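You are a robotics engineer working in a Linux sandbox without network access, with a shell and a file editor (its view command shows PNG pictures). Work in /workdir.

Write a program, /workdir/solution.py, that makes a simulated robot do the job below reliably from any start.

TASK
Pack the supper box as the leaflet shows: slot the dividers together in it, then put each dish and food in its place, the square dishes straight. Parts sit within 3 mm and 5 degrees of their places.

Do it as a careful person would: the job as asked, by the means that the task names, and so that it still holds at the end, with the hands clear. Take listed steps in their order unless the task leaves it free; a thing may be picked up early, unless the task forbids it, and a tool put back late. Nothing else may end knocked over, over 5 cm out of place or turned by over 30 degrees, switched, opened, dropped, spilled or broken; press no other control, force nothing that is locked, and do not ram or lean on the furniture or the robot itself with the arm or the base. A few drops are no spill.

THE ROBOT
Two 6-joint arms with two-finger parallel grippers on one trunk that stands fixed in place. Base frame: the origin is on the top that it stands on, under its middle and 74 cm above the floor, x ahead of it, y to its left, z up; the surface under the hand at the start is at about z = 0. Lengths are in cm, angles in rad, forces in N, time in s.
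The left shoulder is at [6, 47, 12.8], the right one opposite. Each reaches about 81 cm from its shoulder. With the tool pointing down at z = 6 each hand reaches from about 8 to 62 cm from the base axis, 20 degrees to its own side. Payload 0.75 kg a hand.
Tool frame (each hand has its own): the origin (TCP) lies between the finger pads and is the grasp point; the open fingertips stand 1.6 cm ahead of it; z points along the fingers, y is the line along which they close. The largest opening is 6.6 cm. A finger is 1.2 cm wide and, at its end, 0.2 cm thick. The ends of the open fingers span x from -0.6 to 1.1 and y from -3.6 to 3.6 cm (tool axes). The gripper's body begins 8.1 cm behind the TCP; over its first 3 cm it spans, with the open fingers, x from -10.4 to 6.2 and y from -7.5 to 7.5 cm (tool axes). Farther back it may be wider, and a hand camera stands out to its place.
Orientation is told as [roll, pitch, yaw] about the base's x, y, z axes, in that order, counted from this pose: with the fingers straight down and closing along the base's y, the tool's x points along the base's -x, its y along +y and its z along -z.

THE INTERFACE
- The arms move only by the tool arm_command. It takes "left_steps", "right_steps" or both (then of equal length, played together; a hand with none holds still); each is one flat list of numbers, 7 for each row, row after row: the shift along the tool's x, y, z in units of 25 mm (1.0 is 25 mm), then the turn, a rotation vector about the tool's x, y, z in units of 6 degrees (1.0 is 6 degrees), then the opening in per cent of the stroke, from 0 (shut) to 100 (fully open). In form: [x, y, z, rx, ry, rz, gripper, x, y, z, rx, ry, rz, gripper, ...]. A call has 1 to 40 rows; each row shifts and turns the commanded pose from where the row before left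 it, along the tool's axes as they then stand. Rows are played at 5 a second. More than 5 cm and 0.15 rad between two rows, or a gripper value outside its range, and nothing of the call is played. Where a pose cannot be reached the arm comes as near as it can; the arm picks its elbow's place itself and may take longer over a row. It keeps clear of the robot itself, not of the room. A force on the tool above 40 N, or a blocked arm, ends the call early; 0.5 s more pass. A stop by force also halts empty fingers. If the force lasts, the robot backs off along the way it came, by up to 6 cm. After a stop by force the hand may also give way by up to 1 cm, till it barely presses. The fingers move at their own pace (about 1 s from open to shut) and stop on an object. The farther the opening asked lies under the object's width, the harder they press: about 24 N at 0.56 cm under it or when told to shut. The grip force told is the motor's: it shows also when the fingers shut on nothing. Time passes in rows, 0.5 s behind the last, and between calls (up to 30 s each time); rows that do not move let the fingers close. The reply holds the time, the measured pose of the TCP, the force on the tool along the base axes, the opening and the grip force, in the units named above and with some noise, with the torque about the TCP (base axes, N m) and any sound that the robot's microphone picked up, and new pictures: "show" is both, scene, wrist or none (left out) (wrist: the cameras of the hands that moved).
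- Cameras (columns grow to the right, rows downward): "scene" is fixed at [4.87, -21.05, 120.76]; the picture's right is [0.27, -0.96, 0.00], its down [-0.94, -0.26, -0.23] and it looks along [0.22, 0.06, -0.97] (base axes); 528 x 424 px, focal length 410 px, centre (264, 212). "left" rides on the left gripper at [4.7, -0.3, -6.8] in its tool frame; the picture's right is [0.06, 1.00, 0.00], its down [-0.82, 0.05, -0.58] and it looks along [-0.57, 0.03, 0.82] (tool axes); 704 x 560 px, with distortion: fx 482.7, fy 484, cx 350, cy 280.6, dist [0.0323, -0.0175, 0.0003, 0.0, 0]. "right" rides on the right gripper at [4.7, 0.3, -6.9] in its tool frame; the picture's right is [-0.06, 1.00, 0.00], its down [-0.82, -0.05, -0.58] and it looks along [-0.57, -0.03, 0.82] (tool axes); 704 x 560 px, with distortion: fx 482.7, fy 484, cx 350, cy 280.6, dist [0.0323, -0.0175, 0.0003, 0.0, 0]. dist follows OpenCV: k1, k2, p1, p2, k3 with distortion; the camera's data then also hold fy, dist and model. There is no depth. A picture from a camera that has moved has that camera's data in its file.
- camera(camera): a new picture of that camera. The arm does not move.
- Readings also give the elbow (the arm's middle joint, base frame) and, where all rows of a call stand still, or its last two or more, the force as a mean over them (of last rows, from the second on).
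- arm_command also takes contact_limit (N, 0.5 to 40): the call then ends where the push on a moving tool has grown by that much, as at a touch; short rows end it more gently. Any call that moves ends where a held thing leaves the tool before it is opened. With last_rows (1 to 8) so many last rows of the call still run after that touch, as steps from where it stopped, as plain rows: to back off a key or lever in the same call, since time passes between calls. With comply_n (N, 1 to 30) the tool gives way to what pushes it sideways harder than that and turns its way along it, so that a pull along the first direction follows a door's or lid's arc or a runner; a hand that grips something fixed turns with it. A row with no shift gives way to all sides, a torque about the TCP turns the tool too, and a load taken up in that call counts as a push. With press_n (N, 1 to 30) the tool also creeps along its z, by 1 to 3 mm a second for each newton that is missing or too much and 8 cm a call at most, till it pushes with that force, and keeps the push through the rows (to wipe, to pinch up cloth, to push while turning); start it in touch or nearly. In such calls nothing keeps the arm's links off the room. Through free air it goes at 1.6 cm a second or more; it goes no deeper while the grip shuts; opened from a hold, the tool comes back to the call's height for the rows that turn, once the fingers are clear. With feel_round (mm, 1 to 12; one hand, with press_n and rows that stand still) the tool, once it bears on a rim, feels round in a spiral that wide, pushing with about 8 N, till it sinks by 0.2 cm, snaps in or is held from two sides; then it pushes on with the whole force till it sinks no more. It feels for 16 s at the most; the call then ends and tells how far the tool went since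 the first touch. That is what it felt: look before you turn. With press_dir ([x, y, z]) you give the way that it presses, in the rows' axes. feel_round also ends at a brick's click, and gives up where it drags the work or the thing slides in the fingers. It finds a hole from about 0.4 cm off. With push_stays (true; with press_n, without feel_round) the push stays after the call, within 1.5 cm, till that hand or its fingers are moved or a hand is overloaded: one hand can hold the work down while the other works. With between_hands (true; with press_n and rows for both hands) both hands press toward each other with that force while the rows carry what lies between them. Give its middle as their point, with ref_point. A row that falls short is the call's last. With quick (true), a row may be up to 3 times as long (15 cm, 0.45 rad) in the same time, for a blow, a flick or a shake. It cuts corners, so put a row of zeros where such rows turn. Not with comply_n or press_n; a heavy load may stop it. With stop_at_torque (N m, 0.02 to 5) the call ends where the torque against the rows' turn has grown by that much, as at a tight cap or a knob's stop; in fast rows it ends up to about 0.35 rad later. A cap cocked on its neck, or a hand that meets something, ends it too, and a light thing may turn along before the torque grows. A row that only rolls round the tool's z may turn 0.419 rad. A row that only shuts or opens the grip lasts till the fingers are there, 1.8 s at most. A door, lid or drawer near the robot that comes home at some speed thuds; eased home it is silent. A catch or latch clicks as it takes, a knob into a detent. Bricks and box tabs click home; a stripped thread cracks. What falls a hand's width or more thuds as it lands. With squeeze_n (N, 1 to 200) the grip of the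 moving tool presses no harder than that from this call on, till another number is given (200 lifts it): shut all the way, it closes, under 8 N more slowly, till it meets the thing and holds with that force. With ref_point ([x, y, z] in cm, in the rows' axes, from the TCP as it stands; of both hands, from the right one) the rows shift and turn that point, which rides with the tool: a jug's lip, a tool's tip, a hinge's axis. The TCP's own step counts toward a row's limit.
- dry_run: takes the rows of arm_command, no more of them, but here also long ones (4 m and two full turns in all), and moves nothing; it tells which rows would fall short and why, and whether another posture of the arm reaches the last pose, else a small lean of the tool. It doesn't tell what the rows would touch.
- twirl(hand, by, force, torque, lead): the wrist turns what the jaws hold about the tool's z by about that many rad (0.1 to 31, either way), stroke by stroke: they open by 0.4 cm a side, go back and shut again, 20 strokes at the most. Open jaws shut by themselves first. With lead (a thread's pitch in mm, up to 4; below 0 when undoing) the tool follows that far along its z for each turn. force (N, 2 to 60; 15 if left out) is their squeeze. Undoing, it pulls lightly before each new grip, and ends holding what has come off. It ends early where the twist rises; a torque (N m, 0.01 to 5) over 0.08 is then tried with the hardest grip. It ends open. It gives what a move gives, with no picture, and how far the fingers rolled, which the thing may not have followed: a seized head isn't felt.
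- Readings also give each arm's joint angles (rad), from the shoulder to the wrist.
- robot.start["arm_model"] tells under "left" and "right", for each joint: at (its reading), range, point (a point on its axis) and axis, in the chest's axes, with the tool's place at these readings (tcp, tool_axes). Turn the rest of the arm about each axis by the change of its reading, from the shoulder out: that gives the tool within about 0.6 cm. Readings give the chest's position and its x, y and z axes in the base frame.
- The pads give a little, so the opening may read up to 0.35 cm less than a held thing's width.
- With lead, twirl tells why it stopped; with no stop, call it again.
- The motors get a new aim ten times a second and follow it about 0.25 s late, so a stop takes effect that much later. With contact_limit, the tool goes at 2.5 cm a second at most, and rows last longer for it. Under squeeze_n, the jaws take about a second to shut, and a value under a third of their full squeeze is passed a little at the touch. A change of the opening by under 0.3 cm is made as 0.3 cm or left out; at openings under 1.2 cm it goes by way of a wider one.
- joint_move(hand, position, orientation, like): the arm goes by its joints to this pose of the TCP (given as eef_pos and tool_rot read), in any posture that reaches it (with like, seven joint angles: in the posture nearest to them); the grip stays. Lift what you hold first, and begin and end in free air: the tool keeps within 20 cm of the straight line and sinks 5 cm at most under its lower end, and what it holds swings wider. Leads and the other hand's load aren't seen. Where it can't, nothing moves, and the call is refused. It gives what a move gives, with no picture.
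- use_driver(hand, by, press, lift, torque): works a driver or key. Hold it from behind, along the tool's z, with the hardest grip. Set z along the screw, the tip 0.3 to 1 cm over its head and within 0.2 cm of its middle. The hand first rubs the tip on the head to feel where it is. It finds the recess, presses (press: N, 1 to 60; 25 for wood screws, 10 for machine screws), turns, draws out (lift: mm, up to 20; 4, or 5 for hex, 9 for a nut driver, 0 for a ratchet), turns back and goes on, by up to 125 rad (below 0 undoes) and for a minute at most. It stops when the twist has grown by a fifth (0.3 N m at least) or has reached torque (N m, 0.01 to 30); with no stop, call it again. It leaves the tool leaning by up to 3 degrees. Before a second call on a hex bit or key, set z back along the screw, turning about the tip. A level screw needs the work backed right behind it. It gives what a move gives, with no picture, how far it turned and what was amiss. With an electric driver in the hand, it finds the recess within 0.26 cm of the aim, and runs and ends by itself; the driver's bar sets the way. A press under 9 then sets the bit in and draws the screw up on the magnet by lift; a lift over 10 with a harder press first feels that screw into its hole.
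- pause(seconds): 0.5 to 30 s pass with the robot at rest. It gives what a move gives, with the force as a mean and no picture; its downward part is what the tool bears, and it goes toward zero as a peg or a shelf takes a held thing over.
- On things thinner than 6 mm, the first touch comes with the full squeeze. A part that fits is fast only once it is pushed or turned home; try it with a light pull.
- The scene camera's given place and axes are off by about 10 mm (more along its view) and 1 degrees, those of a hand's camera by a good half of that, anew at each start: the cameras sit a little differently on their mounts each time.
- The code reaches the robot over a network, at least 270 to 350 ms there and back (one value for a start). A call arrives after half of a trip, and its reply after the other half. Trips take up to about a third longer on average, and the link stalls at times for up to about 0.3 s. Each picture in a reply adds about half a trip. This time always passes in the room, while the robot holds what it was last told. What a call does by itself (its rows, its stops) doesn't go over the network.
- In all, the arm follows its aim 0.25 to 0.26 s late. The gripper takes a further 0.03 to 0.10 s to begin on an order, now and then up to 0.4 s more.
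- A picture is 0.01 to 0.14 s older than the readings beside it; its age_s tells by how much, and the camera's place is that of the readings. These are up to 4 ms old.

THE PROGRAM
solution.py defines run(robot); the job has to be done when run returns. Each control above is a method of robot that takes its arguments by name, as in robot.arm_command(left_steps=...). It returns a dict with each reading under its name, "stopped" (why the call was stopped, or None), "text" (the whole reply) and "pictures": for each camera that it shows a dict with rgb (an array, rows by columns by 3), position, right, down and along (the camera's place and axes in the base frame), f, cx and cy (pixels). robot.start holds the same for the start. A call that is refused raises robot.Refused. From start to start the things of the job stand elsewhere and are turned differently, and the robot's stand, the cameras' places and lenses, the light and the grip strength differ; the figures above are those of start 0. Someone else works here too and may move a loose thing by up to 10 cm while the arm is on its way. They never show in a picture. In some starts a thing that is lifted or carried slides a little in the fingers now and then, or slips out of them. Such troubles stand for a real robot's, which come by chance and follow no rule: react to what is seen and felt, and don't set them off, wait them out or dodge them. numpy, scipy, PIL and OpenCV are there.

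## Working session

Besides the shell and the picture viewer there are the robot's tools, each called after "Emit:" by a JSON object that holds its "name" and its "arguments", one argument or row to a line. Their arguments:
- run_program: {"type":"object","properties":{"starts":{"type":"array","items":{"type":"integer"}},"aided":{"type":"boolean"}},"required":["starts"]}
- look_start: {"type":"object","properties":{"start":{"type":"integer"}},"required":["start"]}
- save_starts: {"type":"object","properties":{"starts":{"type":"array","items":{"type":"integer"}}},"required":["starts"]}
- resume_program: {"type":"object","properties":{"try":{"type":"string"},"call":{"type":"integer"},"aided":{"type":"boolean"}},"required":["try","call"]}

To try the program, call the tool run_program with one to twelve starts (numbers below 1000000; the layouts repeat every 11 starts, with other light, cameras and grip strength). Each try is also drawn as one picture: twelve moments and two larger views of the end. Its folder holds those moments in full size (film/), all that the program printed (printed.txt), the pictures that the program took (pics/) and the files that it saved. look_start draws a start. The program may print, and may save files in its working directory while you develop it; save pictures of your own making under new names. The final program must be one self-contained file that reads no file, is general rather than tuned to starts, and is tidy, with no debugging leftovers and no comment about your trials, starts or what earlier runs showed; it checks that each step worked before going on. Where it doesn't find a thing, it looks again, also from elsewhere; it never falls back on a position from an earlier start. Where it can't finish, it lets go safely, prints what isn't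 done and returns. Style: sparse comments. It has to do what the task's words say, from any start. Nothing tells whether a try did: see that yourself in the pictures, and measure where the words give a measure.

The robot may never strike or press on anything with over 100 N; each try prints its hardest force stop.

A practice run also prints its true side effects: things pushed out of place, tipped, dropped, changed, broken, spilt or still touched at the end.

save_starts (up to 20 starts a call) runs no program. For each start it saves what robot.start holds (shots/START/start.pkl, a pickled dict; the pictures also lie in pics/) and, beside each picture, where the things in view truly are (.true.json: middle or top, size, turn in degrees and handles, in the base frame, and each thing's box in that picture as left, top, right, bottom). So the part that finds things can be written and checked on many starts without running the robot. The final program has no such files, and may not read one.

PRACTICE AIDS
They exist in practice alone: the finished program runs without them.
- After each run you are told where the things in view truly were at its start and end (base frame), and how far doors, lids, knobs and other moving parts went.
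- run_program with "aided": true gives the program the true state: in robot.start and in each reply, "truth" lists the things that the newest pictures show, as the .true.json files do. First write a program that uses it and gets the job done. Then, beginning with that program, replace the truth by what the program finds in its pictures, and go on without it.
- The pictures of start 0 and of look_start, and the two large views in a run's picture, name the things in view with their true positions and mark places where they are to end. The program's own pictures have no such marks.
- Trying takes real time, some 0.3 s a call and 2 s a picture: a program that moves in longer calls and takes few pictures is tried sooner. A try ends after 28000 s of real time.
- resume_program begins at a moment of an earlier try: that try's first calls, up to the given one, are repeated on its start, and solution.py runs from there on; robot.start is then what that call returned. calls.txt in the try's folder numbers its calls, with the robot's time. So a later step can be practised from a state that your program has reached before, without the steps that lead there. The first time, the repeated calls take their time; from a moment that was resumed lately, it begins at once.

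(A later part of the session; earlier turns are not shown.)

```bash
cd /workdir; cat src/60_motion.py src/70_job.py
```

```text
# ---------------------------------------------------------------- moving and looking

TRAVEL_HEIGHT = 7.0
POLE = [block(0, 0, 60, 2.5, 60), block(0, 0, 2, 5, 2.5)]
BEHIND_POLE = [block(-10, 0, 60, 10, 4, 60)]
STANDS = [part for y in (47, -47) for part in (block(6, y, 8, 5.5, 8), block(6, y, 1, 9.7, 1.5))]
BACK_OF_TABLE = [block(66, 0, 14, 17, 90, 14)]
PANTRY_CORNERS = [block(74, 52, 5, 10, 20, 5), block(74, -62, 10, 10, 21, 10.5)]
TABLE = grid(np.arange(2, 72, 4), np.arange(-70, 54, 4), [1.5])


class Cell:
    """The two arms and what stands in their way."""

    def __init__(self, robot):
        self.arms = [Arm(robot, 'left'), Arm(robot, 'right')]
        self.random = np.random.default_rng(0)
        self.furniture = BACK_OF_TABLE
        self.box = None

    def other(self, arm):
        return self.arms[arm is self.arms[0]]

    def nearer(self, point):
        return sorted(self.arms, key=lambda arm: length(arm.shoulder[:3, 3] - point))

    def leeway(self, centres, radii):
        return np.minimum(distance_to(self.furniture + POLE + BEHIND_POLE, centres, radii),
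                          distance_to(STANDS, centres[..., :-6, :], radii[:-6]))

    def room(self, arm, joints, floor=TRAVEL_HEIGHT, mate=None):
        """How far the arm is, at these joints, from the floor level, the furniture and the other arm."""
        centres, radii = arm.balls(joints)
        room = self.leeway(centres, radii) - 1.4
        others, sizes = self.other(arm).balls(mate)
        squares = ((centres ** 2).sum(-1)[..., None] + (others ** 2).sum(-1)[..., None, :]
                   - 2 * centres @ np.swapaxes(others, -1, -2))
        room = np.minimum(room, (np.sqrt(np.abs(squares)) - radii[:, None] - sizes).min((-1, -2)) - 2)
        return np.minimum(room, (centres[..., 2] - radii).min(-1) - floor)

    def route(self, arm, goal):
        """Joint positions that lead to goal through free air, or None."""
        def folded(joints, share):
            return joints + share * (PARKED - joints) * [0, 1, 1, 1, 1, 0]

        start = arm.joints
        needed = max(min(0, self.room(arm, np.array([start, goal])).min() - 0.2), -1.3)
        middle = (start + goal) / 2
        ways = [[]] + [[folded(middle, share)] for share in (0.15, 0.3, 0.6)]
        ways += [[folded(start, share), folded(goal, share)] for share in (0.2, 0.5, 1)]
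        for near in ([middle], [folded(start, 0.3), folded(goal, 0.3)]):
            ways += list(near + self.random.normal(0, 0.45, (60, len(near), 6)) * [1, 0.6, 0.6, 1, 1, 2])
        for way in ways:
            stops = [start, *way, goal]
            joints = np.vstack([np.linspace(a, b, int(np.abs(b - a).max() / 0.06) + 4)[1:]
                                for a, b in zip(stops, stops[1:])])
            if all(map(within_limits, way)) and outreach(joints).min() > 6 and self.room(arm, joints).min() > needed:
                return stops[1:]
        return None

    def travel(self, arm, goal):
        way = self.route(arm, goal)
        if way is None and self.park(self.other(arm)):
            way = self.route(arm, goal)
        if way is None:
            raise Trouble(f'the {arm.name} arm has no free way')
        arm.follow(way, 2.5 if arm.held else 4.0)

    def park(self, arm):
        """Folds an empty arm away; tells whether it moved."""
        way = None if arm.held or np.abs(arm.joints - PARKED).max() < 0.1 else self.route(arm, PARKED)
        if way:
            arm.follow(way, 4.0)
        return bool(way)

    def viewpoints(self, arm, points, distance, elevation, blocks=(), count=1500, targets=None):
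        """Random joint positions that aim the camera at the targets, with the points that each sees."""
        targets = points.mean(0)[None] if targets is None else targets
        azimuth, roll = self.random.uniform(-np.pi, np.pi, (2, count))
        cameras = turn(Z, azimuth) @ turn(Y, np.pi / 2 + self.random.uniform(*elevation, count) * DEG) @ turn(Z, roll)
        cameras[:, :3, 3] = (self.random.choice(targets, count)
                             - self.random.uniform(*distance, (count, 1)) * cameras[:, :3, 2])
        cameras = cameras @ turn(X, -self.random.uniform(0.02, 0.25, count))
        joints = arm.solve(cameras @ inverse(arm.mount))
        good = within_limits(joints) & (distance_to(STANDS, moved(cameras @ inverse(arm.mount), GRIPPER[:, :3])) > 9)
        joints, cameras = joints[good], cameras[good]
        seen = ~marked(finger_mask(arm, FULL_OPENING, 20), project(arm.lens, moved(inverse(cameras), points)))
        eyes = cameras[:, None, :3, 3]
        seen &= ~blocked([*blocks, *POLE], eyes, points[None])
        centres, radii = self.other(arm).balls()
        for centre, radius in zip(centres[radii > 0], radii[radii > 0]):
            part = np.clip(((centre - eyes) * (points - eyes)).sum(2) / ((points - eyes) ** 2).sum(2), 0, 1)
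            seen &= length(eyes + part[..., None] * (points - eyes) - centre) > radius + 0.5
        return joints, cameras, seen

    def snap(self, arm):
        view = arm.picture()
        view.hide(self.other(arm))
        return view

    def visit(self, arm, joints, costs):
        """Takes a picture from the cheapest of the joint positions that can be reached."""
        order = np.argsort(costs)[:150]
        order = order[np.isfinite(costs[order])]
        for k in order[self.room(arm, joints[order]) > 0.5][:4] if len(order) else ():
            if self.route(arm, joints[k]):
                arm.jaws = FULL_OPENING
                self.travel(arm, joints[k])
                return self.snap(arm)
        return None

    def look(self, arm, points, distance, elevation, blocks=(), unlike=None):
        """Takes a picture of the points, from another side than the view unlike; None if it cannot."""
        joints, cameras, seen = self.viewpoints(arm, points, distance, elevation, [*blocks, *self.furniture])
        rays = cameras[:, :3, 3] - points.mean(0)
        costs = 10 * (1 - seen.mean(1)) + 0.25 * length(joints - arm.joints) + 0.06 * length(rays)
        if unlike:
            costs += 4 * np.maximum(unit(rays) @ unit(unlike.camera[:3, 3] - points.mean(0)), 0.3)
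        return self.visit(arm, joints, np.where(seen.mean(1) > 0.4, costs, np.inf))

    def survey(self, count, views=()):
        """Adds pictures from high up, count for each arm, of the parts of the table seen least."""
        views = list(views)
        for arm in self.arms:
            self.park(self.other(arm))
            side = TABLE[TABLE[:, 1] * np.sign(arm.shoulder[1, 3]) > -12]
            for _ in range(count):
                joints, cameras, seen = self.viewpoints(arm, side, (38, 56), (50, 90), count=3000, targets=side)
                lack = np.maximum(1 - sum(view.weight(side) * view.sees(side) for view in views), 0.05)
                gain = np.minimum(view_weight(cameras[:, None, :3, 3] - side) * seen, lack).sum(1)
                views += filter(None, [self.visit(arm, joints, 2 * length(joints - arm.joints) - gain)])
        return views

    def calibration_poses(self, arm, count):
        """Views of the box that differ as much as can be, in a short order."""
        joints, _, seen = self.viewpoints(arm, moved(self.box, BOX_RIM), (24, 48), (38, 90), self.furniture, 5000)
        joints = joints[np.argsort(-seen.mean(1))[:max((seen.mean(1) > 0.7).sum(), 60)][:400]]
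        joints = joints[self.room(arm, joints) > 3]
        if len(joints) < count:
            raise Trouble(f'the {arm.name} arm cannot look at the box')
        scaled = joints * [3, 1.5, 1.5, 1, 1, 0.6]
        chosen = [0]
        while len(chosen) < count:
            chosen.append(length(scaled[:, None] - scaled[chosen]).min(1).argmax())
        poses, rest = [arm.joints], list(joints[chosen])
        while rest:
            poses.append(rest.pop(length(np.array(rest) - poses[-1]).argmin()))
        return poses[1:]

    def calibrate(self):
        """Calibrates both arms on the box and returns the pictures taken."""
        views, sightings = self.survey(3), []
        fingers = {arm: measure_fingers([view for view in views if view.arm is arm]) for arm in self.arms}
        self.box = spot_box(views)
        if self.box is None:
            raise Trouble('the box was not found')
        for arm in self.arms[::-1]:
            self.park(self.other(arm))
            for joints in self.calibration_poses(arm, 10):
                self.travel(arm, joints)
                views.append(self.snap(arm))
                sighting = sight_box(views[-1], self.box)
                if sighting:
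                    sightings.append(sighting)
                    self.box = adjust([arm], self.box, [s for s in sightings if s[0].arm is arm], fingers)
            own = [view for view in views if view.arm is arm]
            fingers[arm] = measure_fingers(own)
            balance(own)
        self.box = adjust(self.arms, self.box, sightings, fingers)
        note('calibrated', self.box, len(sightings), max(np.median(np.abs(m.misses(inverse(v.camera) @ self.box))) for v, m in sightings))
        return views

# ---------------------------------------------------------------- the job

def grips(width, height, depth, offsets=(0,), attitude=np.eye(4), fee=0.0):
    """Tool poses in a thing's frame that reach depth beyond a point at height, with their widths and costs."""
    return [(attitude @ shift(along, 0, height) @ pointing(0, tilt * DEG) @ shift(z=depth), width,
             fee + (tilt / 35) ** 2 + (along / 5) ** 2)
            for along in offsets for tilt in (0, 15, -15, 30, -30, 40, -40, 50, -50)]


class Thing:
    """Something to be packed: its place in the box, the ways to grip it, and where it was last seen."""

    def __init__(self, kind, x, y, raised, squeeze, ways, yaw=0.0):
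        self.kind, self.squeeze = kind, squeeze
        self.place = flat(x, y, yaw, BOX_FLOOR + raised + kind.size[2] / 2)
        self.spins = turn(Z, np.arange(0, 6.28, kind.period or 15 * DEG))
        if kind is RADISH:
            self.spins = np.vstack([self.spins, self.spins @ UPSIDE_DOWN])
        tools, self.widths, self.fees = map(np.array, zip(*ways))
        self.grips = self.spins @ tools[:, None]
        self.divider = kind in (LONG_DIVIDER, SHORT_DIVIDER)
        self.ends = grid((-kind.size[0] / 2, kind.size[0] / 2), [0], [-kind.size[2] / 2])
        self.pose, self.sure, self.tries = None, False, 0


def supper():
    """The things in the order of the leaflet."""
    def dish_grips(width, rim, depth):
        return grips(width, rim, depth) + grips(width - 0.2, 0, 0.4, attitude=UPSIDE_DOWN, fee=6)

    def slice_grips(kind):
        return grips(kind.size[1], 0.3, 0.25) + grips(kind.size[0], 0.3, 0.25, attitude=turn(Z, np.pi / 2), fee=0.7)

    def round_grips(width, height):
        return grips(width, height, 0.3) + grips(width, -height, 0.3, attitude=UPSIDE_DOWN, fee=6)

    short = grips(0.6, 0.9, 0.4, (2.8, -2.8, 5.5, -5.5))
    column, row, dish_floor = 9.2, 4.65, 0.52
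    return [Thing(LONG_DIVIDER, 0, 0, 0, 200, grips(0.6, 0.9, 0.4, (0, 2.3, -2.3, 7, -7))),
            Thing(SHORT_DIVIDER, -4.6, 0, 0, 200, short, np.pi / 2),
            Thing(SHORT_DIVIDER, 4.6, 0, 0, 200, short, np.pi / 2),
            Thing(GREEN_DISH, column, row, 0, 10, dish_grips(5.6, 0.9, 0.6)),
            Thing(WHITE_DISH, 0, row, 0, 10, dish_grips(5.6, 0.9, 0.6)),
            Thing(BOWL, -column, row, 0, 10, dish_grips(5.3, 1.25, 0.8)),
            Thing(OMELETTE, column, row, dish_floor, 4, slice_grips(OMELETTE)),
            Thing(SALMON, 0, row, dish_floor, 4, slice_grips(SALMON)),
            Thing(RADISH, -column, row, dish_floor, 4, grips(3.5, 0.85, 0.3)),
            Thing(SWEET, column, -row, 0, 4, round_grips(4.8, -0.3)),
            Thing(POT, 0, -row, 0, 8, round_grips(3.75, -0.15)),
            Thing(RICE, -column, -row, 0, 4, round_grips(5.25, -0.1))]


def strain(arm, tools):
    """How hard it is for an arm to come down to each tool pose; inf where it cannot."""
    joints, slant = arm.solve(np.array([tools, shift(z=TRAVEL_HEIGHT) @ tools])), np.abs(tools[..., 2, 1])
    good = within_limits(joints).all(0) & (np.ptp(joints, axis=0).max(-1) < 1) & (slant < 0.45)
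    return np.where(good, stiffness(joints).sum(0) + 20 * slant ** 2, np.inf)


def stiffness(joints):
    """A cost that grows toward the ends of the joints' ranges."""
    return np.exp(np.minimum(np.abs(joints - (JOINT_LOW + JOINT_HIGH) / 2) - (JOINT_HIGH - JOINT_LOW) / 2, 1) / 0.15).sum(-1)


def cheapest(costs):
    return np.unravel_index(np.argmin(costs), np.shape(costs))


class Finder(Cell):
    """Keeps track of the box and the things."""

    def __init__(self, robot):
        super().__init__(robot)
        self.things, self.fixtures = supper(), []

    def obstacles(self, but=None, sure=False):
        things = [thing for thing in self.things if thing is not but and thing.pose is not None and thing.sure >= sure]
        return (carried(self.box, BOX_WALLS) + self.fixtures
                + [part for thing in things for part in carried(thing.pose, thing.kind.blocks)])

    def in_box(self, pose):
        return (np.abs((inverse(self.box) @ pose)[:2, 3]) < np.array(BOX_INSIDE) / 2 + 1).all()

    def miss(self, thing):
        """The shift and turn of a thing from its place."""
        steps = np.array([offset(self.box @ thing.place @ spin, thing.pose) for spin in thing.spins])
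        return steps[length(steps[:, 3:]).argmin()]

    def in_slots(self, thing):
        ends = moved(inverse(self.box @ thing.place) @ thing.pose, thing.ends)
        return (thing.divider and lean(thing.pose) < 20 * DEG and np.abs(ends[:, 1]).max() < 0.45
                and abs(ends[:, 0].mean()) < 1 and ends[:, 2].min() < 2)

    def in_place(self, thing):
        step = self.miss(thing)
        note('miss', thing.kind.name, step[:3], step[3:] / DEG)
        if thing.divider:
            return self.in_slots(thing) and moved(thing.pose, thing.ends)[:, 2].max() < BOX_FLOOR + 0.1 + 0.07 * thing.tries
        return (length(step[:2]) < 0.2 and abs(step[2]) < 0.3 and length(step[3:5]) < 6 * DEG
                and abs(step[5]) * bool(thing.kind.period) < 3 * DEG)

    def awkwardness(self, box):
        """How hard the places are to reach; the box looks the same from both ends."""
        return sum(min((strain(arm, box @ thing.place @ thing.grips).min(1) + thing.fees * thing.widths).min()
                       for arm in self.arms) for thing in self.things[3:])

    def take_stock(self):
        """Calibrates, then notes where everything seems to be."""
        views = self.calibrate()
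        self.box = min(self.box, self.box @ turn(Z, np.pi), key=self.awkwardness)
        leaflet = leaflet_blocks(views)
        if leaflet:
            self.furniture = leaflet + PANTRY_CORNERS
        taken = [(self.box, np.array([14.4, 9.9, BOX_HEIGHT]))] + leaflet + POLE + STANDS
        for _, pose in BOARD.spot(views, taken, 2)[:1]:
            self.fixtures += carried(pose, BOARD.blocks)
        for _, pose in FULL_RACK.spot(views, taken, 2)[:1]:
            self.fixtures += carried(pose, [RACK])
            taken += carried(pose, FULL_RACK.blocks)
            for thing, (_, y) in zip(self.things, RACK_SLOTS):
                thing.pose = pose @ shift(y=y)
        found = [(score, thing, pose) for thing in self.things[3:] for score, pose in thing.kind.spot(views, taken, 4)]
        for _, thing, pose in sorted(found, key=first, reverse=True):
            if thing.pose is None and all(other.pose is None or length((other.pose - pose)[:2, 3]) > 3
                                          for other in self.things):
                thing.pose = pose
        for thing in self.things[3:]:
            try:
                self.locate(thing)
            except Trouble as trouble:
                print(trouble)

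    def anchor(self, view):
        """Corrects the camera pose of a picture by the box in it."""
        screens = [part for thing in self.things if thing.pose is not None and not thing.divider
                   for part in carried(thing.pose, thing.kind.blocks)]
        screens += [part for arm in self.arms if arm.held for part in carried(arm.tool() @ arm.hold, arm.held.kind.blocks)]
        screens = carried(inverse(self.box), screens)
        divided = all(thing.pose is not None and self.in_box(thing.pose) for thing in self.things[:3])
        seen, share, matches = refine(self.box, [0.4, 0.4, 0.15, 0.005, 0.005, 0.012], (25, 12, 6, 3, 3), [(view, view.camera)],
                                      functools.partial(match_box, blocks=screens, divided=divided))
        step = offset(self.box, seen)
        note('anchor', view, share, matches[0].sought, step[:3], step[3:] / DEG)
        if share < 0.4 or length(step[:2]) > 1 or abs(step[5]) > 3 * DEG:
            self.find_box()
            raise Trouble('the box was not where it had been')
        view.correction = self.box @ inverse(seen)

    def find_box(self):
        arms = [arm for arm in self.nearer(self.box[:3, 3]) if not arm.held]
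        for spread in (1, 1.5):
            views = self.inspect(moved(self.box, BOX_RIM * [spread, spread, 1]), 32 * spread, arms, [])
            for start in filter(np.any, [self.box, spot_box(views)]):
                start = start @ turn(Z, np.pi * (start[:2, 0] @ self.box[:2, 0] < 0))
                box, share, _ = refine(start, [2, 2, 0, 0, 0, 0.1], (45, 25, 12, 6, 3, 3),
                                       [(view, view.camera) for view in views], match_box, 0.1)
                note('find_box', share, offset(self.box, box))
                if share > 0.6:
                    for thing in self.things:
                        if thing.pose is not None and self.in_box(thing.pose):
                            thing.pose = box @ inverse(self.box) @ thing.pose
                    self.box = box
                    return
        raise Trouble('the box was not found again')

    def inspect(self, points, distance, arms, blocks):
        """Two pictures of the points from different sides."""
        for elevation, farther in ((60, 8), (35, 22)):
            for arm in arms:
                self.park(self.other(arm))
                top = self.look(arm, points, (distance, distance + farther), (elevation, 90), blocks)
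                side = top and self.look(arm, points, (distance, distance + 20), (35, 75), blocks, top)
                if side:
                    return [top, side]
        raise Trouble('no camera can look there')

    def examine(self, thing, pose):
        """Looks for a thing at and around a pose; tells whether it is there."""
        kind, blocks = thing.kind, self.obstacles(thing, sure=True)
        views = self.inspect(moved(pose, corners(kind.size + [1.5, 1.5, 0])), 18 + 0.45 * kind.size[0],
                             self.nearer(pose[:3, 3]), blocks)
        for view in views if self.in_box(pose) else ():
            self.anchor(view)
        if thing.divider and self.in_box(pose):
            back = inverse(level(pose))
            sunk, share = kind.fit(views, back @ pose, [0.1, 0.1, 1, 0.01, 0.1, 0.005], (25, 12, 6, 3, 3),
                                   carried(back, blocks), cameras=[back @ view.camera for view in views])
            score, found = share * kind.colouring(views, level(pose) @ sunk, blocks), level(pose) @ sunk
        else:
            score, found = kind.confirm(views, pose, blocks)
        if score < 0.6:
            score, found = max([(score, found), *kind.spot(views, blocks, 2, length(MAP - pose[:3, 3]) < 14)], key=first)
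        note('examine', kind, views, score, found)
        if score > 0.4:
            thing.pose, thing.sure = found, length((found - pose)[:3, 3]) < 3
        return score > 0.4

    def locate(self, thing):
        """Finds a thing where it was last, else nearby, else anywhere on the table."""
        last = thing.pose
        if last is not None and self.examine(thing, last):
            return
        thing.pose = None
        for count in (0, 2, 4)[last is None:]:
            views = self.survey(count) if count else self.inspect(last[:3, 3] + grid((-12, 0, 12), (-12, 0, 12), [0]), 36,
                                                                  self.nearer(last[:3, 3]), [])
            for score, pose in thing.kind.spot(views, self.obstacles(thing, sure=True), 4)[:1 + count // 2]:
                if score > 0.15 and self.examine(thing, pose):
                    return
        raise Trouble(f'the {thing.kind.name} was not found')
```

```bash
cd /workdir; cat src/80_packer.py src/90_run.py; cat dev/harness.py dev/off.py dev/build.sh
```

```text
class Packer(Finder):
    """Moves the things to their places."""

    def effort(self, arm, tools, widths, thing):
        """The cost of each tool pose (inf where it is barred) and the gap around the hand there."""
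        costs, blocks = strain(arm, tools), self.obstacles(thing)
        gaps = np.full(costs.shape, -1.0)
        for width in np.unique(widths):
            chosen = np.isfinite(costs) & (widths == width)
            if chosen.any():
                points, radii = hand_balls(width + 0.4, fine=True)
                points = moved(tools[chosen], points)
                near = [part for part in blocks if distance_to([part], points[:, 0]) < 20]
                leeway = self.leeway(*arm.balls(arm.solve(tools[chosen])))
                free = ((points[..., 2] - radii).min(-1) > 0.05) & (leeway > 0.1)
                gaps[chosen] = np.where(free, distance_to(near, points, radii), -1)
                costs[chosen] += np.maximum(2 - leeway, 0) ** 2
        costs += 2 * np.maximum(0.8 - gaps, 0) ** 2 + 15 * np.maximum(0.1 - gaps, 0)
        return np.where(gaps > -0.18, costs, np.inf), gaps

    def onward(self, thing):
        """The cost of getting a thing to its place for each arm and way to grip it, and that of a detour."""
        tools = self.box @ thing.place @ thing.grips
        costs = np.array([self.effort(arm, tools, thing.widths[:, None], thing)[0].min(1) for arm in self.arms])
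        detour = (costs + thing.fees).min() + (6 if thing.divider else 2.5)
        if np.isinf(detour):
            raise Trouble(f'the place of the {thing.kind.name} is out of reach')
        return dict(zip(self.arms, thing.fees + np.minimum(costs, detour))), detour

    def above(self, arm, tool):
        centres, radii = arm.balls(arm.solve(tool))
        return shift(z=max(TRAVEL_HEIGHT + 0.6 - (centres[:, 2] - radii).min(), 0)) @ tool

    def rise(self, arm):
        tool = self.above(arm, arm.tool())
        if tool[2, 3] > arm.tool()[2, 3] + 0.5:
            arm.slide(tool, learn=0)

    def choose(self, thing):
        """The arm, grip, width and opening that promise most."""
        options = []
        for arm, onward in self.onward(thing)[0].items():
            costs, gaps = self.effort(arm, thing.pose @ thing.grips, thing.widths[:, None], thing)
            costs += onward[:, None] + self.random.uniform(0, 0.3, costs.shape)
            way, spin = cheapest(costs)
            opening = min(thing.widths[way] + 0.4 + np.clip(gaps[way, spin], 0, 1.6), FULL_OPENING)
            options.append((costs[way, spin], arm, thing.grips[way, spin], thing.widths[way], opening))
        cost, *choice = min(options, key=first)
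        note('choose', thing.kind.name, [option[0] for option in options], choice[0].name, lean(choice[1] @ UPSIDE_DOWN) / DEG, choice[1][:3, 3], choice[2:])
        if np.isinf(cost):
            raise Trouble(f'the {thing.kind.name} is out of reach')
        return choice

    def take(self, arm, thing, pose, grip, width, standoff):
        """From the standoff, looks at a thing once more, goes in and grips it."""
        kind, view = thing.kind, self.snap(arm)
        tip = 0.1 / kind.radius
        seen, share = kind.fit([view], pose, [0.4, 0.4, 0.15, tip, tip, 0.3 / kind.radius], (30, 14, 6, 3, 3),
                               self.obstacles(thing), 0)
        note('take', kind, view, share, kind.colouring([view], seen), seen, offset(pose, seen))
        if share < 0.4 or kind.colouring([view], seen) < 0.3:
            raise Trouble(f'the {kind.name} was not where it had been')
        if not kind.period:
            seen = shift(*(seen - pose)[:3, 3]) @ pose
        arm.settle(standoff @ seen @ grip, np.eye(4), corners((1, width, 0)), 0.15)
        arm.nudge(seen @ grip)
        arm.set_jaws(0, thing.squeeze)
        note('gripped', arm.opening, width, offset(seen @ grip, arm.tool()))
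        if abs(arm.opening - width + 0.1) > min(0.6, 0.7 * width):
            arm.set_jaws(min(width + 1.5, FULL_OPENING))
            raise Trouble(f'the {kind.name} was not gripped well')
        # The pads centre the thing along their closing line only.
        arm.hold = shift(*offset(arm.tool(), seen @ grip)[:3] * [1, 0, 1]) @ inverse(grip)
        arm.held, arm.width, thing.pose = thing, width, None

    def pick(self, thing):
        thing.sure = False
        arm, grip, width, opening = self.choose(thing)
        self.park(self.other(arm))
        tool, arm.jaws = thing.pose @ grip, opening
        top = moved(thing.pose, thing.kind.points)[:, 2].max()
        standoff = shift(z=top + 1 - tool[2, 3])
        self.travel(arm, arm.solve(self.above(arm, tool)))
        arm.slide(standoff @ tool)
        self.take(arm, thing, thing.pose, grip, width, standoff)
        self.rise(arm)

    def release(self, arm, gap):
        thing, pose = arm.held, arm.tool() @ arm.hold
        arm.set_jaws(min(arm.width + 0.4 + np.clip(gap, 0, 1), FULL_OPENING))
        arm.held, thing.pose = None, pose
        thing.tries += self.in_box(pose)

    def gauge(self, arm):
        """Measures with an arm's own camera how a thing sits in its hand; returns the picture."""
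        kind, view = arm.held.kind, self.snap(arm)
        hold, share = kind.fit([view], arm.hold, [0.3, 0.1, 0.2, 0.02, 0.1, 0.03], (40, 20, 10, 5, 3, 3), play=0,
                               cameras=[arm.mount])
        note('gauge', kind, view, share, arm.tool() @ hold, (hold - arm.hold)[:3, 3], offset(arm.hold, hold)[3:] / DEG)
        if share > 0.4:
            arm.hold = hold
        return view

    def watch(self, arm, anchored):
        """Measures with the other arm's camera how a thing sits in the hand; returns the pictures."""
        kind, pose = arm.held.kind, arm.tool() @ arm.hold
        points = np.vstack([moved(pose, kind.hull)] + [moved(self.box, BOX_RIM)] * anchored)
        views = self.inspect(points, 20 + 0.3 * kind.size[0], [self.other(arm)], [])
        for view in views if anchored else ():
            self.anchor(view)
        seen, share = kind.fit(views, pose, [0.5, 0.5, 0.4, 0.05, 0.05, 0.03], (30, 14, 6, 3, 3), play=0.02 if anchored else 0.1)
        note('watch', kind, views, share, seen, offset(pose, seen)[:3], offset(pose, seen)[3:] / DEG)
        if share < 0.4:
            raise Trouble(f'the {kind.name} cannot be seen in the hand')
        arm.hold = inverse(arm.tool()) @ seen
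        return views

    def put(self, arm, place, gap):
        kind = arm.held.kind
        self.park(self.other(arm))
        self.travel(arm, arm.solve(self.above(arm, place @ inverse(arm.hold))))
        view = self.gauge(arm)
        if self.in_box(place):
            self.anchor(view)
        aim = inverse(view.correction) @ place
        arm.slide(shift(z=BOX_HEIGHT + 0.7 - kind.foot(aim)) @ aim @ inverse(arm.hold))
        arm.settle(shift(z=0.4) @ aim, arm.hold, corners(kind.size * [0.7, 0.7, 0]), [0.07, 0.07, 0.2])
        arm.nudge(aim @ inverse(arm.hold))
        note('put', offset(aim, arm.tool() @ arm.hold))
        self.release(arm, gap)
        self.rise(arm)

    def insert(self, arm, place):
        """Pushes a divider into its slots, after the other arm has looked at it."""
        thing, clear = arm.held, BOX_HEIGHT - BOX_FLOOR
        self.travel(arm, arm.solve(self.above(arm, place @ inverse(arm.hold))))
        arm.slide(shift(z=clear + 2) @ place @ inverse(arm.hold))
        self.watch(arm, True)
        arm.settle(shift(z=clear + 0.5) @ place, arm.hold, thing.ends, [0.05, 0.09, 0.2])
        tool = place @ inverse(arm.hold)
        try:
            arm.nudge(shift(z=clear - 1) @ tool)
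            note('entered', moved(inverse(place) @ arm.tool() @ arm.hold, thing.ends) - thing.ends)
            arm.press(tool[2, 3] - 0.4, 26)
        finally:
            # Once in its slots it is tight enough to lift the box.
            if arm.tool()[2, 3] < tool[2, 3] + clear - 0.6:
                self.release(arm, 1)
        if arm.held:
            raise Trouble(f'the {thing.kind.name} did not enter its slots')
        self.rise(arm)

    def seat(self, thing):
        """Pushes the higher end of a divider down with shut fingers."""
        tops = moved(thing.pose, thing.ends * [1, 1, -1] - np.sign(thing.ends) * [2.6, 0, 0])
        top = tops[tops[:, 2].argmax()]
        tools = shift(*top) @ np.array([pointing(heading(thing.pose) + yaw * DEG, tilt * DEG)
                                        for yaw in range(0, 360, 30) for tilt in (0, 15, 30)])
        across = np.abs(tools[:, :3, 1] @ thing.pose[:3, 0])
        costs = np.array([self.effort(arm, tools, 0.0, thing)[0] + 10 * (1 + tools[:, 2, 2]) - across for arm in self.arms])
        which, best = cheapest(costs)
        arm, tool, thing.sure = self.arms[which], tools[best], False
        note('seat', top, costs.min(), arm.name)
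        if np.isinf(costs.min()):
            raise Trouble(f'the end of the {thing.kind.name} is out of reach')
        self.park(self.other(arm))
        arm.jaws = 0
        self.travel(arm, arm.solve(shift(z=2) @ self.above(arm, tool)))
        self.anchor(self.snap(arm))
        arm.settle(shift(z=0.6) @ tool, np.eye(4), np.zeros((1, 3)), 0.15)
        arm.nudge(shift(z=-0.2) @ tool)
        arm.press(BOX_HEIGHT - 0.7, 18)
        thing.tries += 1
        self.rise(arm)

    def relay(self, arm):
        """A free place on the table from which a thing gets on best, and the gap there; None if there is none."""
        thing = arm.held
        spots = self.random.uniform([8, -45, -np.pi], [58, 45, np.pi], (1500, 3))
        poses = np.array([flat(*spot, thing.kind.size[2] / 2) for spot in spots])
        blocks = self.obstacles(thing) + self.furniture + POLE + STANDS
        poses = poses[distance_to(blocks, poses[:, None, :3, 3]) > thing.kind.radius + 2.5]
        poses = poses[np.isfinite(strain(arm, poses @ inverse(arm.hold)))][:150]
        costs, gaps = self.effort(arm, poses @ inverse(arm.hold), arm.width, thing)
        costs += np.min([(strain(other, poses[:, None, None] @ thing.grips).min(2) + onward).min(1)
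                         for other, onward in self.onward(thing)[0].items()], 0)
        note('relay', len(poses), costs.min(initial=np.inf))
        return (poses[costs.argmin()], gaps[costs.argmin()]) if np.isfinite(costs).any() else None

    def meeting(self, giver):
        """The giver's joints, and a grip and width for the other hand, for a handover in the air."""
        thing, taker = giver.held, self.other(giver)
        mine, radii = hand_balls(giver.opening + 1)
        theirs = moved(giver.hold @ thing.grips, np.array([hand_balls(width + 2)[0] for width in thing.widths])[:, None])
        apart = np.min([(length(theirs - centre) - radii - radius).min(-1) for centre, radius in zip(mine, radii)], 0)
        fees = self.onward(thing)[0][taker][:, None] + np.maximum(3 - apart, 0) + np.where(apart > 1, 0, np.inf)
        ways, spins = np.unravel_index(np.argsort(fees, None)[:40], fees.shape)
        poses = np.array([shift(*self.random.uniform([18, -20, 14], [45, 20, 32])) @ turn(Z, self.random.uniform(0, 2 * np.pi))
                          @ motion(np.r_[0, 0, 0, self.random.normal(0, self.random.choice([0.1, 1]), 3)]) for _ in range(3000)])
        joints = giver.solve(poses @ inverse(giver.hold))
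        poses, joints = poses[within_limits(joints)], joints[within_limits(joints)]
        tools = poses[:, None] @ thing.grips[ways, spins]
        reaches = taker.solve(np.array([tools, tools @ shift(z=-8)]))
        costs = np.where(within_limits(reaches).all(0), stiffness(reaches).sum(0), np.inf)
        costs += fees[ways, spins] + (2 * stiffness(joints) + 1 - poses[:, 2, 2])[:, None]
        for k, j in zip(*np.unravel_index(np.argsort(costs, None)[:300], costs.shape)):
            if (np.isfinite(costs[k, j]) and self.room(taker, reaches[1, k, j], mate=joints[k]) > 1
                    and self.room(giver, joints[k], mate=reaches[1, k, j]) > 1):
                note('meeting', costs[k, j], apart[ways[j], spins[j]], poses[k][:3, 3], lean(poses[k]) / DEG)
                return joints[k], thing.grips[ways[j], spins[j]], thing.widths[ways[j]]
        raise Trouble(f'the {thing.kind.name} cannot be handed over')

    def hand_over(self, giver):
        thing, taker = giver.held, self.other(giver)
        joints, grip, width = self.meeting(giver)
        self.park(taker)
        self.travel(giver, joints)
        self.watch(giver, False)
        pose, taker.jaws = giver.tool() @ giver.hold, min(width + 2.2, FULL_OPENING)
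        tool = pose @ grip
        self.travel(taker, taker.solve(tool @ shift(z=-8)))
        standoff = shift(*-(1 - moved(inverse(grip), thing.kind.points)[:, 2].min().clip(-3, 0)) * tool[:3, 2])
        taker.slide(standoff @ tool)
        self.take(taker, thing, pose, grip, width, standoff)
        self.release(giver, 1)
        thing.pose = None
        giver.slide(giver.tool() @ shift(z=-7), learn=0)

    def deliver(self, arm):
        """Takes what an arm holds to its place, or passes it on."""
        thing = arm.held
        places = self.box @ thing.place @ thing.spins
        costs, gaps = self.effort(arm, places @ inverse(arm.hold), arm.width, thing)
        best = costs.argmin()
        note('deliver', thing.kind.name, arm.name, costs[best], gaps[best])
        if costs[best] < self.onward(thing)[1] + 1:
            return self.insert(arm, places[best]) if thing.divider else self.put(arm, places[best], gaps[best])
        spot = None if thing.divider else self.relay(arm)
        return self.put(arm, *spot) if spot else self.hand_over(arm)

    def recover(self):
        """Notes a lost load and lifts the hands."""
        for arm in self.arms:
            if arm.held:
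                arm.play([arm.aimed()] * 4)
                if arm.opening < 0.3 * arm.width:
                    thing, pose = arm.held, level(arm.tool() @ arm.hold)
                    arm.held, thing.pose = None, thing.kind.resting(pose, 0)
            self.rise(arm)

    def pack(self, thing):
        """Works on a thing until it is seen in its place."""
        for _ in range(30):
            note('step', self, thing)
            try:
                holders = [arm for arm in self.arms if arm.held]
                if holders:
                    self.deliver(holders[0])
                elif not thing.sure:
                    self.locate(thing)
                elif self.in_place(thing):
                    return
                elif self.in_slots(thing):
                    self.seat(thing)
                else:
                    self.pick(thing)
            except Trouble as trouble:
                print(f'{thing.kind.name}: {trouble}')
                self.recover()
        raise Trouble(f'the {thing.kind.name} is not in its place')

    def pack_all(self):
        for thing in self.things:
            self.pack(thing)


def run(robot):
    packer = Packer(robot)
    try:
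        packer.take_stock()
        packer.pack_all()
        print('The supper box is packed.')
    except Trouble as trouble:
        print(f'Not finished: {trouble}.')
    for arm in packer.arms:
        packer.park(arm)
"""dev wrapper: logging, overlays, checkpoints"""
import sys,os,pickle,time,traceback,glob
sys.path.insert(0,'/workdir/dev')
import sol; from sol import *
from rec import Rec,Replay,load,unpack,End
import show
from mont import mont
np.set_printoptions(precision=2,suppress=True,linewidth=250)
NAMES={BOWL:"little blue bowl",WHITE_DISH:"square white dish",GREEN_DISH:"square green dish",RADISH:"simmered radish round",SALMON:"grilled salmon piece",OMELETTE:"rolled omelette slice",RICE:"moulded rice cake",POT:"lidded soy pot",SWEET:"pink bean sweet",LONG_DIVIDER:'long divider',SHORT_DIVIDER:'short divider'}
ARM=('errors','aim','sag','way','jaws','hold','width','gain')
def state(p):
    return dict(arms=[{**{k:getattr(a,k) for k in ARM},'held':a.held and p.things.index(a.held)} for a in p.arms],things=[{k:v for k,v in vars(t).items() if k in('pose','sure','tries')} for t in p.things],
                rest={k:v for k,v in vars(p).items() if k not in('arms','things')})
def restore(p,S):
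    for a,d in zip(p.arms,S['arms']):
        for k in ARM: setattr(a,k,d[k])
        a.set_errors(d['errors']); a.held=None if d['held'] is None else p.things[d['held']]
    for t,d in zip(p.things,S['things']): vars(t).update(d if isinstance(d,dict) else dict(pose=d[0],sure=d[1]))
    vars(p).update(S['rest'])
def overlay(v,kind,pose):
    im=show.base(v); p=inverse(v.camera)@pose
    try:
        P,_,_=kind.outline(p,90); show.dots(im,project(v.lens,moved(p,P)),(255,255,0))
    except Exception: pass
    return im
class Log:
    def __init__(s,robot,base=0,pics=True):
        s.r=robot; s.f=open('log.txt','w'); s.base=base; s.p=None; s.t0=time.time(); s.k=0; s.pics=pics; os.makedirs('ov',exist_ok=True); os.makedirs('ck',exist_ok=True)
    def fmt(s,a):
        if isinstance(a,(View,Packer)): return ''
        if isinstance(a,Thing): return a.kind.name
        if isinstance(a,Kind): return a.name
        if isinstance(a,(float,np.floating)): return '%.2f'%a
        if isinstance(a,(list,tuple)): return ' '.join(s.fmt(b) for b in a)
        if isinstance(a,np.ndarray) and a.shape==(4,4): return '<%.2f %.2f %.2f y%.1f t%.1f>'%(*a[:3,3],heading(a)/DEG,lean(a)/DEG)
        if isinstance(a,np.ndarray): return ' '.join(str(a).split())
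        return str(a)
    def truth(s,kind,pose):
        s.d=None; T=[t for t in s.r.last.get('truth') or [] if t['name']==NAMES.get(kind)]; B=s.r.truth.get('lacquer supper box')
        if not T or not B or s.p.box is None: return ''
        tb=flat(*B['centre'][:2],B['yaw']*DEG); tb=tb@turn(Z,np.pi*(tb[:2,0]@s.p.box[:2,0]<0)); M=s.p.box@inverse(tb)
        t=min(T,key=lambda t:length(moved(M,np.array([t['centre']]))[0]-pose[:3,3])); tp=M@flat(*t['centre'][:2],t['yaw']*DEG,t['centre'][2]); per=kind.period/DEG
        s.d=level(pose)[:3,:3].T@(tp-pose)[:3,3]
        return ' TRUE d%s y%.1f t%d'%(s.fmt(level(pose)[:3,:3].T@(tp-pose)[:3,3]),((heading(tp)-heading(pose))/DEG+per/2)%per-per/2 if per else 0,t['tilt'])
    def __call__(s,tag,*a):
        n=s.base+s.r.n; line=s.fmt(a)
        kind=next((x for x in a if isinstance(x,Kind)),None); pose=next((x for x in a if isinstance(x,np.ndarray) and x.shape==(4,4)),None)
        views=[v for x in a for v in (x if isinstance(x,list) else [x]) if isinstance(v,View)]
        if kind and pose is not None:
            line+=s.truth(kind,pose)
            if views and s.pics: mont([show.text(overlay(v,kind,pose),'%d %s'%(n,tag)) for v in views],'ov/%03d_%s.jpg'%(n,tag),len(views))
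        if tag=='step': pickle.dump(state(a[0]),open('ck/%d.pkl'%n,'wb'))
        s.f.write('%d t%.0f r%.0f %s %s\n'%(n,s.r.last['time_s'],time.time()-s.t0,tag,' '.join(line.split()))); s.f.flush()
class Abort(BaseException): pass
def go(robot,resume=None,body=None,record=True,troubles=6,cheat=False):
    robot=Rec(robot) if record else robot; log=Log(robot,resume[1] if resume else 0); sol.note=log
    left=[troubles]
    def pr(*a):
        log('PRINT',*a); print(*a); left[0]-=1
        if left[0]<0: raise Abort()
    sol.print=pr
    init=Packer.__init__
    def hooked(p,r):
        log.p=p
        if resume:
            now=r.start; r.start=pickle.load(open('/workdir/runs/%s/start.pkl'%resume[0],'rb')); init(p,r)
            restore(p,pickle.load(open('/workdir/runs/%s/ck/%d.pkl'%resume,'rb')))
            for a in p.arms: a.read(now)
        else: init(p,r)
        pickle.dump(r.start,open('start.pkl','wb'))
    Packer.__init__=hooked
    if cheat:
        watch=Packer.watch
        def cheated(p,arm,*a):
            out=watch(p,arm,*a); pose=arm.tool()@arm.hold; log.truth(arm.held.kind,pose)
            if log.d is not None and abs(log.d[0])>.25: log('CHEAT',log.d); arm.hold=arm.hold@shift(log.d[0])
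            return out
        Packer.watch=cheated
    if resume: Packer.take_stock=lambda p:None
    try: body(Packer(robot)) if body else sol.run(robot)
    except Abort: log('ABORT')
    except Exception: log('CRASH',traceback.format_exc()); print(traceback.format_exc()[-600:])
    finally: Packer.__init__=init
"""offline: rebuild a Packer at a checkpoint of a run"""
import sys,os,pickle,glob,time
os.environ['OMP_NUM_THREADS']='1'
sys.path.insert(0,'/workdir/dev')
import harness,sol,show
from sol import *
from rec import load,unpack
from mont import mont
class Run:
    def __init__(s,name):
        s.dir=glob.glob('/workdir/runs/%s*'%name)[0]; s.L=load(s.dir+'/rec.pkl')
        n=int(open(s.dir+'/log.txt').readline().split()[0]); s.base=n if 'calibrated' not in open(s.dir+'/log.txt').read() else 0
        s.cks=sorted(int(os.path.basename(f)[:-4]) for f in glob.glob(s.dir+'/ck/*.pkl'))
    def reply(s,n): return unpack(s.L[n-s.base][2])
    def packer(s,n):
        class R: start=pickle.load(open(s.dir+'/start.pkl','rb'))
        p=Packer(R); harness.restore(p,pickle.load(open(s.dir+'/ck/%d.pkl'%max([k for k in s.cks if k<=n] or s.cks[:1]),'rb')))
        for a in p.arms: a.read(s.L[n-s.base][2])
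        return p
    def view(s,p,n):
        r=s.reply(n); name=list(r['pictures'])[0]; arm=p.arms[name=='right']
        for a in p.arms: a.read(r)
        v=View(arm,r['pictures'][name]['rgb']); v.hide(p.other(arm)); v.n=n; v.truth=r.get('truth'); return v
    def shots(s,n,count): return [k for k in range(s.base+1,n+1) if s.L[k-s.base][2]['pictures']][-count:]
#!/bin/sh
cd /workdir; cat src/*.py > dev/sol.py
cat >> dev/sol.py <<'F'


def note(*a):
    pass
F
```

View /workdir/w/m.jpg

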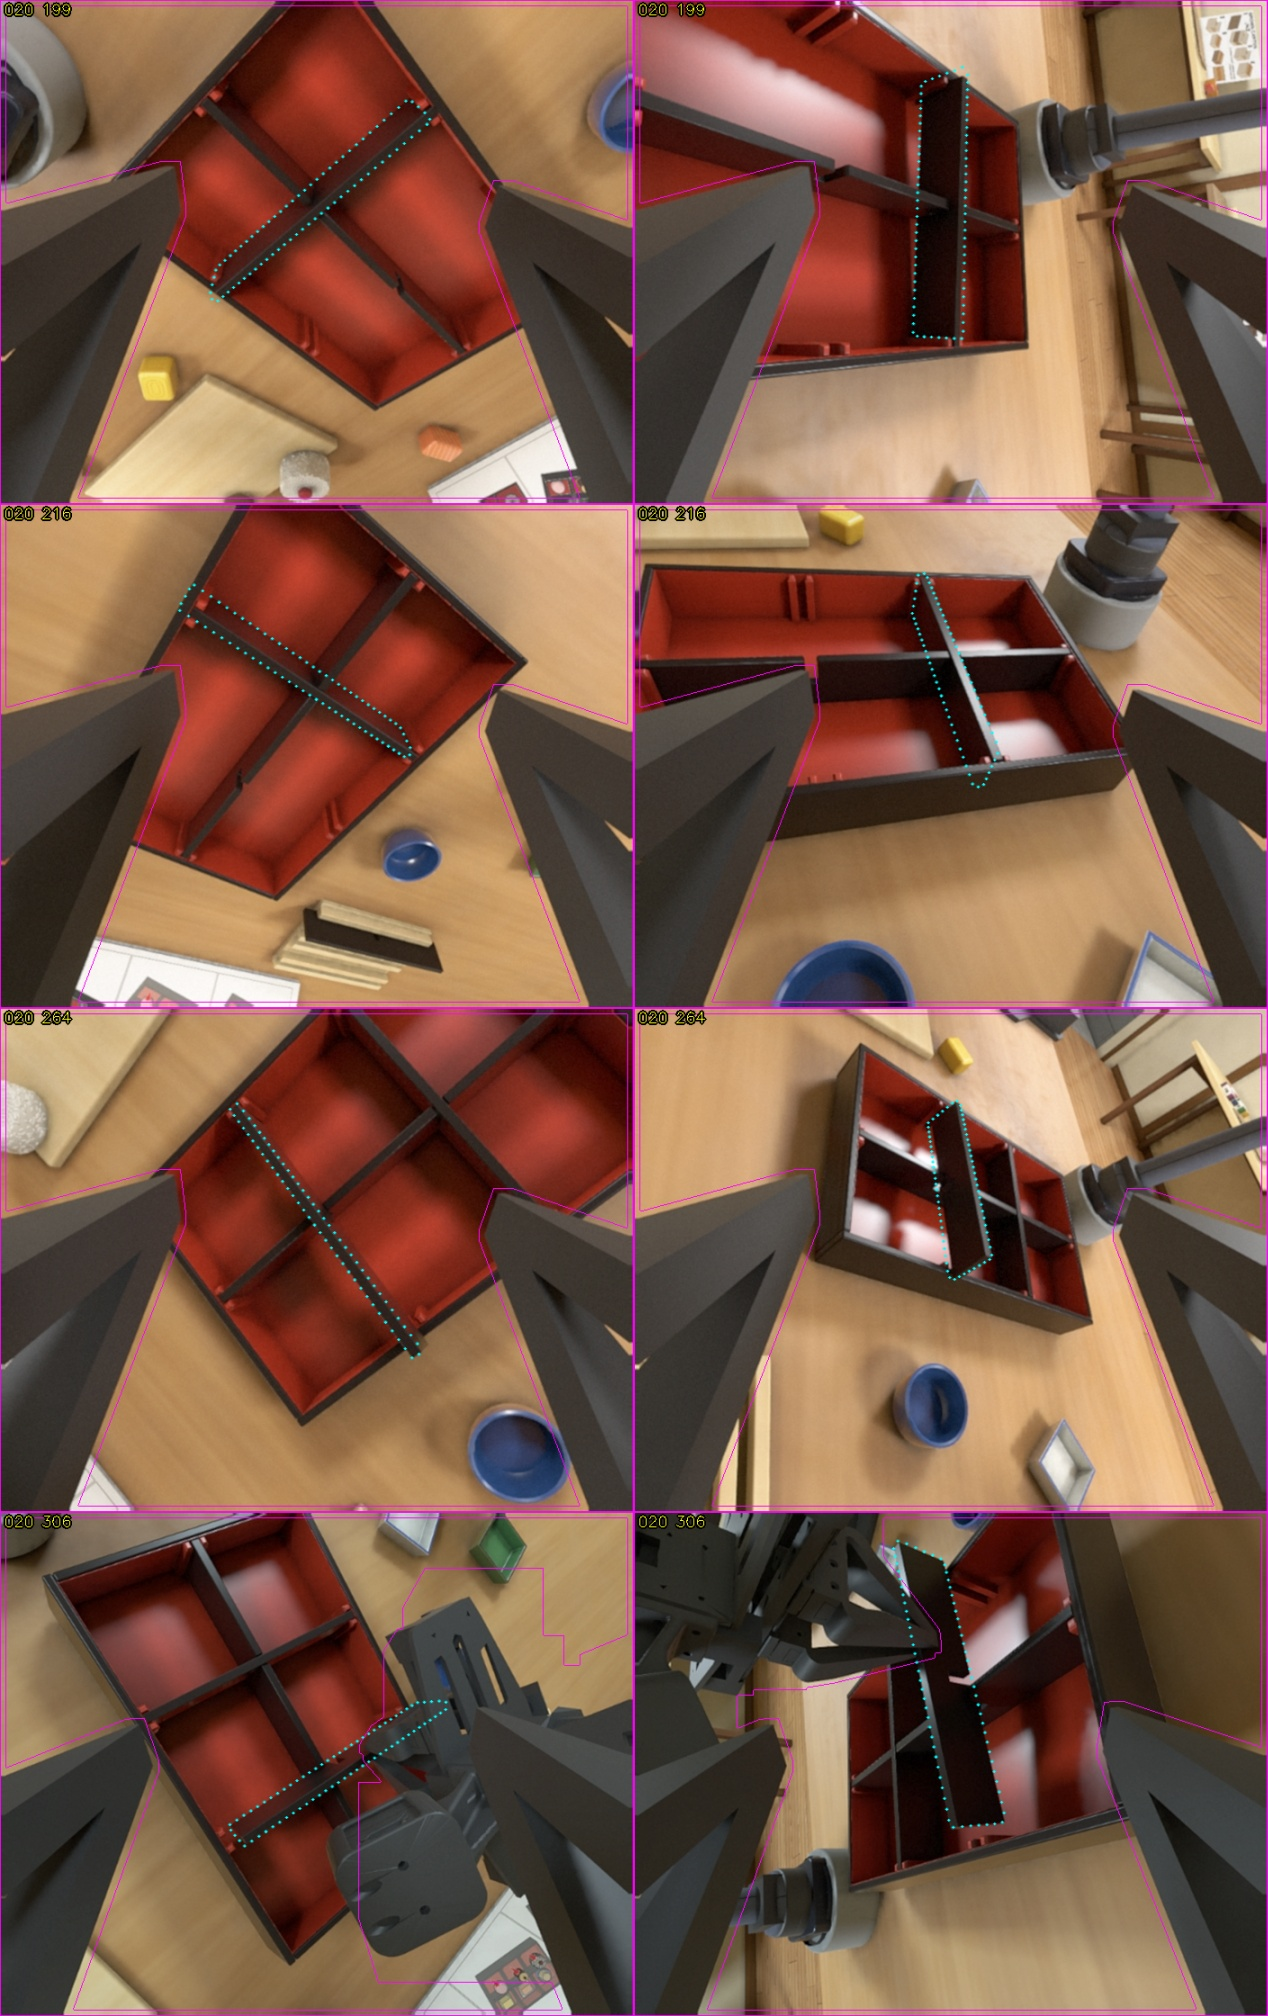

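View /workdir/start0/pics/000_scene.png

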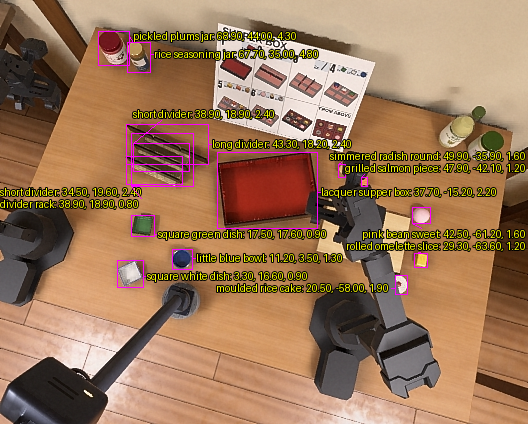

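```bash
cd /workdir; cat w/t5.py; cat dev/ed.py; cat dev/calls.py | head -40; ls runs | tail -20
```

```text
exec(open('/workdir/dev/off.py').read())
import re
def truth(r,p,n,kind,near):
    class L: pass
    lg=harness.Log.__new__(harness.Log); lg.p=p; lg.r=L(); lg.r.last=r.L[n-r.base][2]; lg.r.truth={t['name']:t for k in range(max(0,n-r.base-6),n-r.base+1) for t in r.L[k][2].get('truth') or []}
    return lg.truth(kind,near),lg.d
if __name__=='__main__':
  E=[];ims=[]
  for name in sys.argv[1:]:
    r=Run(name)
    for l in open(r.dir+'/log.txt'):
        m=re.match(r'(\d+) \S+ \S+ (watch|examine) (long|short) divider (\S+) <(\S+) (\S+) (\S+) y(\S+) t(\S+)>.*TRUE (.*)',l)
        if not m: continue
        n=int(m[1]); p=r.packer(n-1); kind=LONG_DIVIDER if m[3]=='long' else SHORT_DIVIDER; old=flat(float(m[5]),float(m[6]),float(m[8])*DEG,float(m[7]))
        if not p.in_box(old) or abs(float(re.findall(r'[-\d.]+',m[10])[1]))>3: continue
        views=[r.view(p,k) for k in r.shots(n,2)]
        if m[2]=='watch': arm=[a for a in p.arms if a.held][0]; pose=arm.tool()@arm.hold; blocks=carried(p.box,BOX_WALLS)
        else: th=min([t for t in p.things[:3] if t.kind is kind and t.pose is not None],key=lambda t:length((t.pose-old)[:3,3])); pose=th.pose; blocks=p.obstacles(th,True)
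        p.find_box=lambda:None
        try:
            for v in views: p.anchor(v)
        except Trouble: continue
        seen,share=kind.fit_strip(views,pose,.5 if m[2]=='watch' else .1,blocks); s,d=truth(r,p,n,kind,seen); E.append(d)
        print(name,n,m[2][0],m[3],m[4],m[10],'->','%.2f'%share,s,'t%.1f'%(lean(seen)/DEG))
        if np.abs(d).max()>.22: ims+=[show.text(harness.overlay(v,kind,seen),'%s %d'%(name,n)) for v in views]
  print(np.sqrt((np.array(E)**2).mean(0)),np.median(np.abs(E),0),np.mean(E,0))
  if ims: mont(ims[:8],'w/m.jpg',2,.9)
def sub(f,a,b):
    import glob
    f=glob.glob('/workdir/src/%s*'%f)[0]; s=open(f).read(); assert s.count(a)==1,(f,a,s.count(a)); open(f,'w').write(s.replace(a,b))

def cut(f,a,b,new):
    import glob
    s=open(glob.glob('/workdir/src/%s*'%f)[0]).read(); i=s.index(a); j=s.index(b,i) if b else len(s); sub(f,s[i:j],new)
import sys; sys.path.insert(0,'/workdir/dev')
from rec import load
import numpy as np,glob
L=load(glob.glob('/workdir/runs/%s*/rec.pkl'%sys.argv[1])[0]); a,b=map(int,sys.argv[2:4]); want=sys.argv[4].split(',') if len(sys.argv)>4 else []
for n in range(a,min(b+1,len(L))):
    nm,k,r=L[n]; h='left' if 'left_steps' in k else 'right'; rows=np.reshape(k.get(h+'_steps',[0]*7),(-1,7))
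    s='%d %s %dr sum%s g%.0f %s pos%s F%s op%.2f gf%.0f %s'%(n,h[0],len(rows),np.round(rows[:,:3].sum(0)*2.5,2),rows[-1,6],{a:b for a,b in k.items() if 'steps' not in a} or '',r[h+'_eef_pos'],r[h+'_ft_force'],r[h+'_opening'],r[h+'_grip_force'],r['stopped'] or '')
    for t in r.get('truth') or []:
        if any(w in t['name'] for w in want): s+=' | %s %s y%.0f t%d'%(t['name'][:8],t['centre'],t['yaw'],t['tilt'])
    ex=[l for l in r['text'].split('\n') if not l.startswith(('time_s','left_','right_','chest','pictures','truth'))]
    print(s.replace(', ',' '),*ex)
013_start2
013_start4
013_start5
013_start6
013_start7
013_start8
013_start9
014_start1
015_start8
015_start9
016_start8
017_start8
018_start8
019_start8
020_start8
021_start0
021_start2
021_start6
021_start8
021_start9
```

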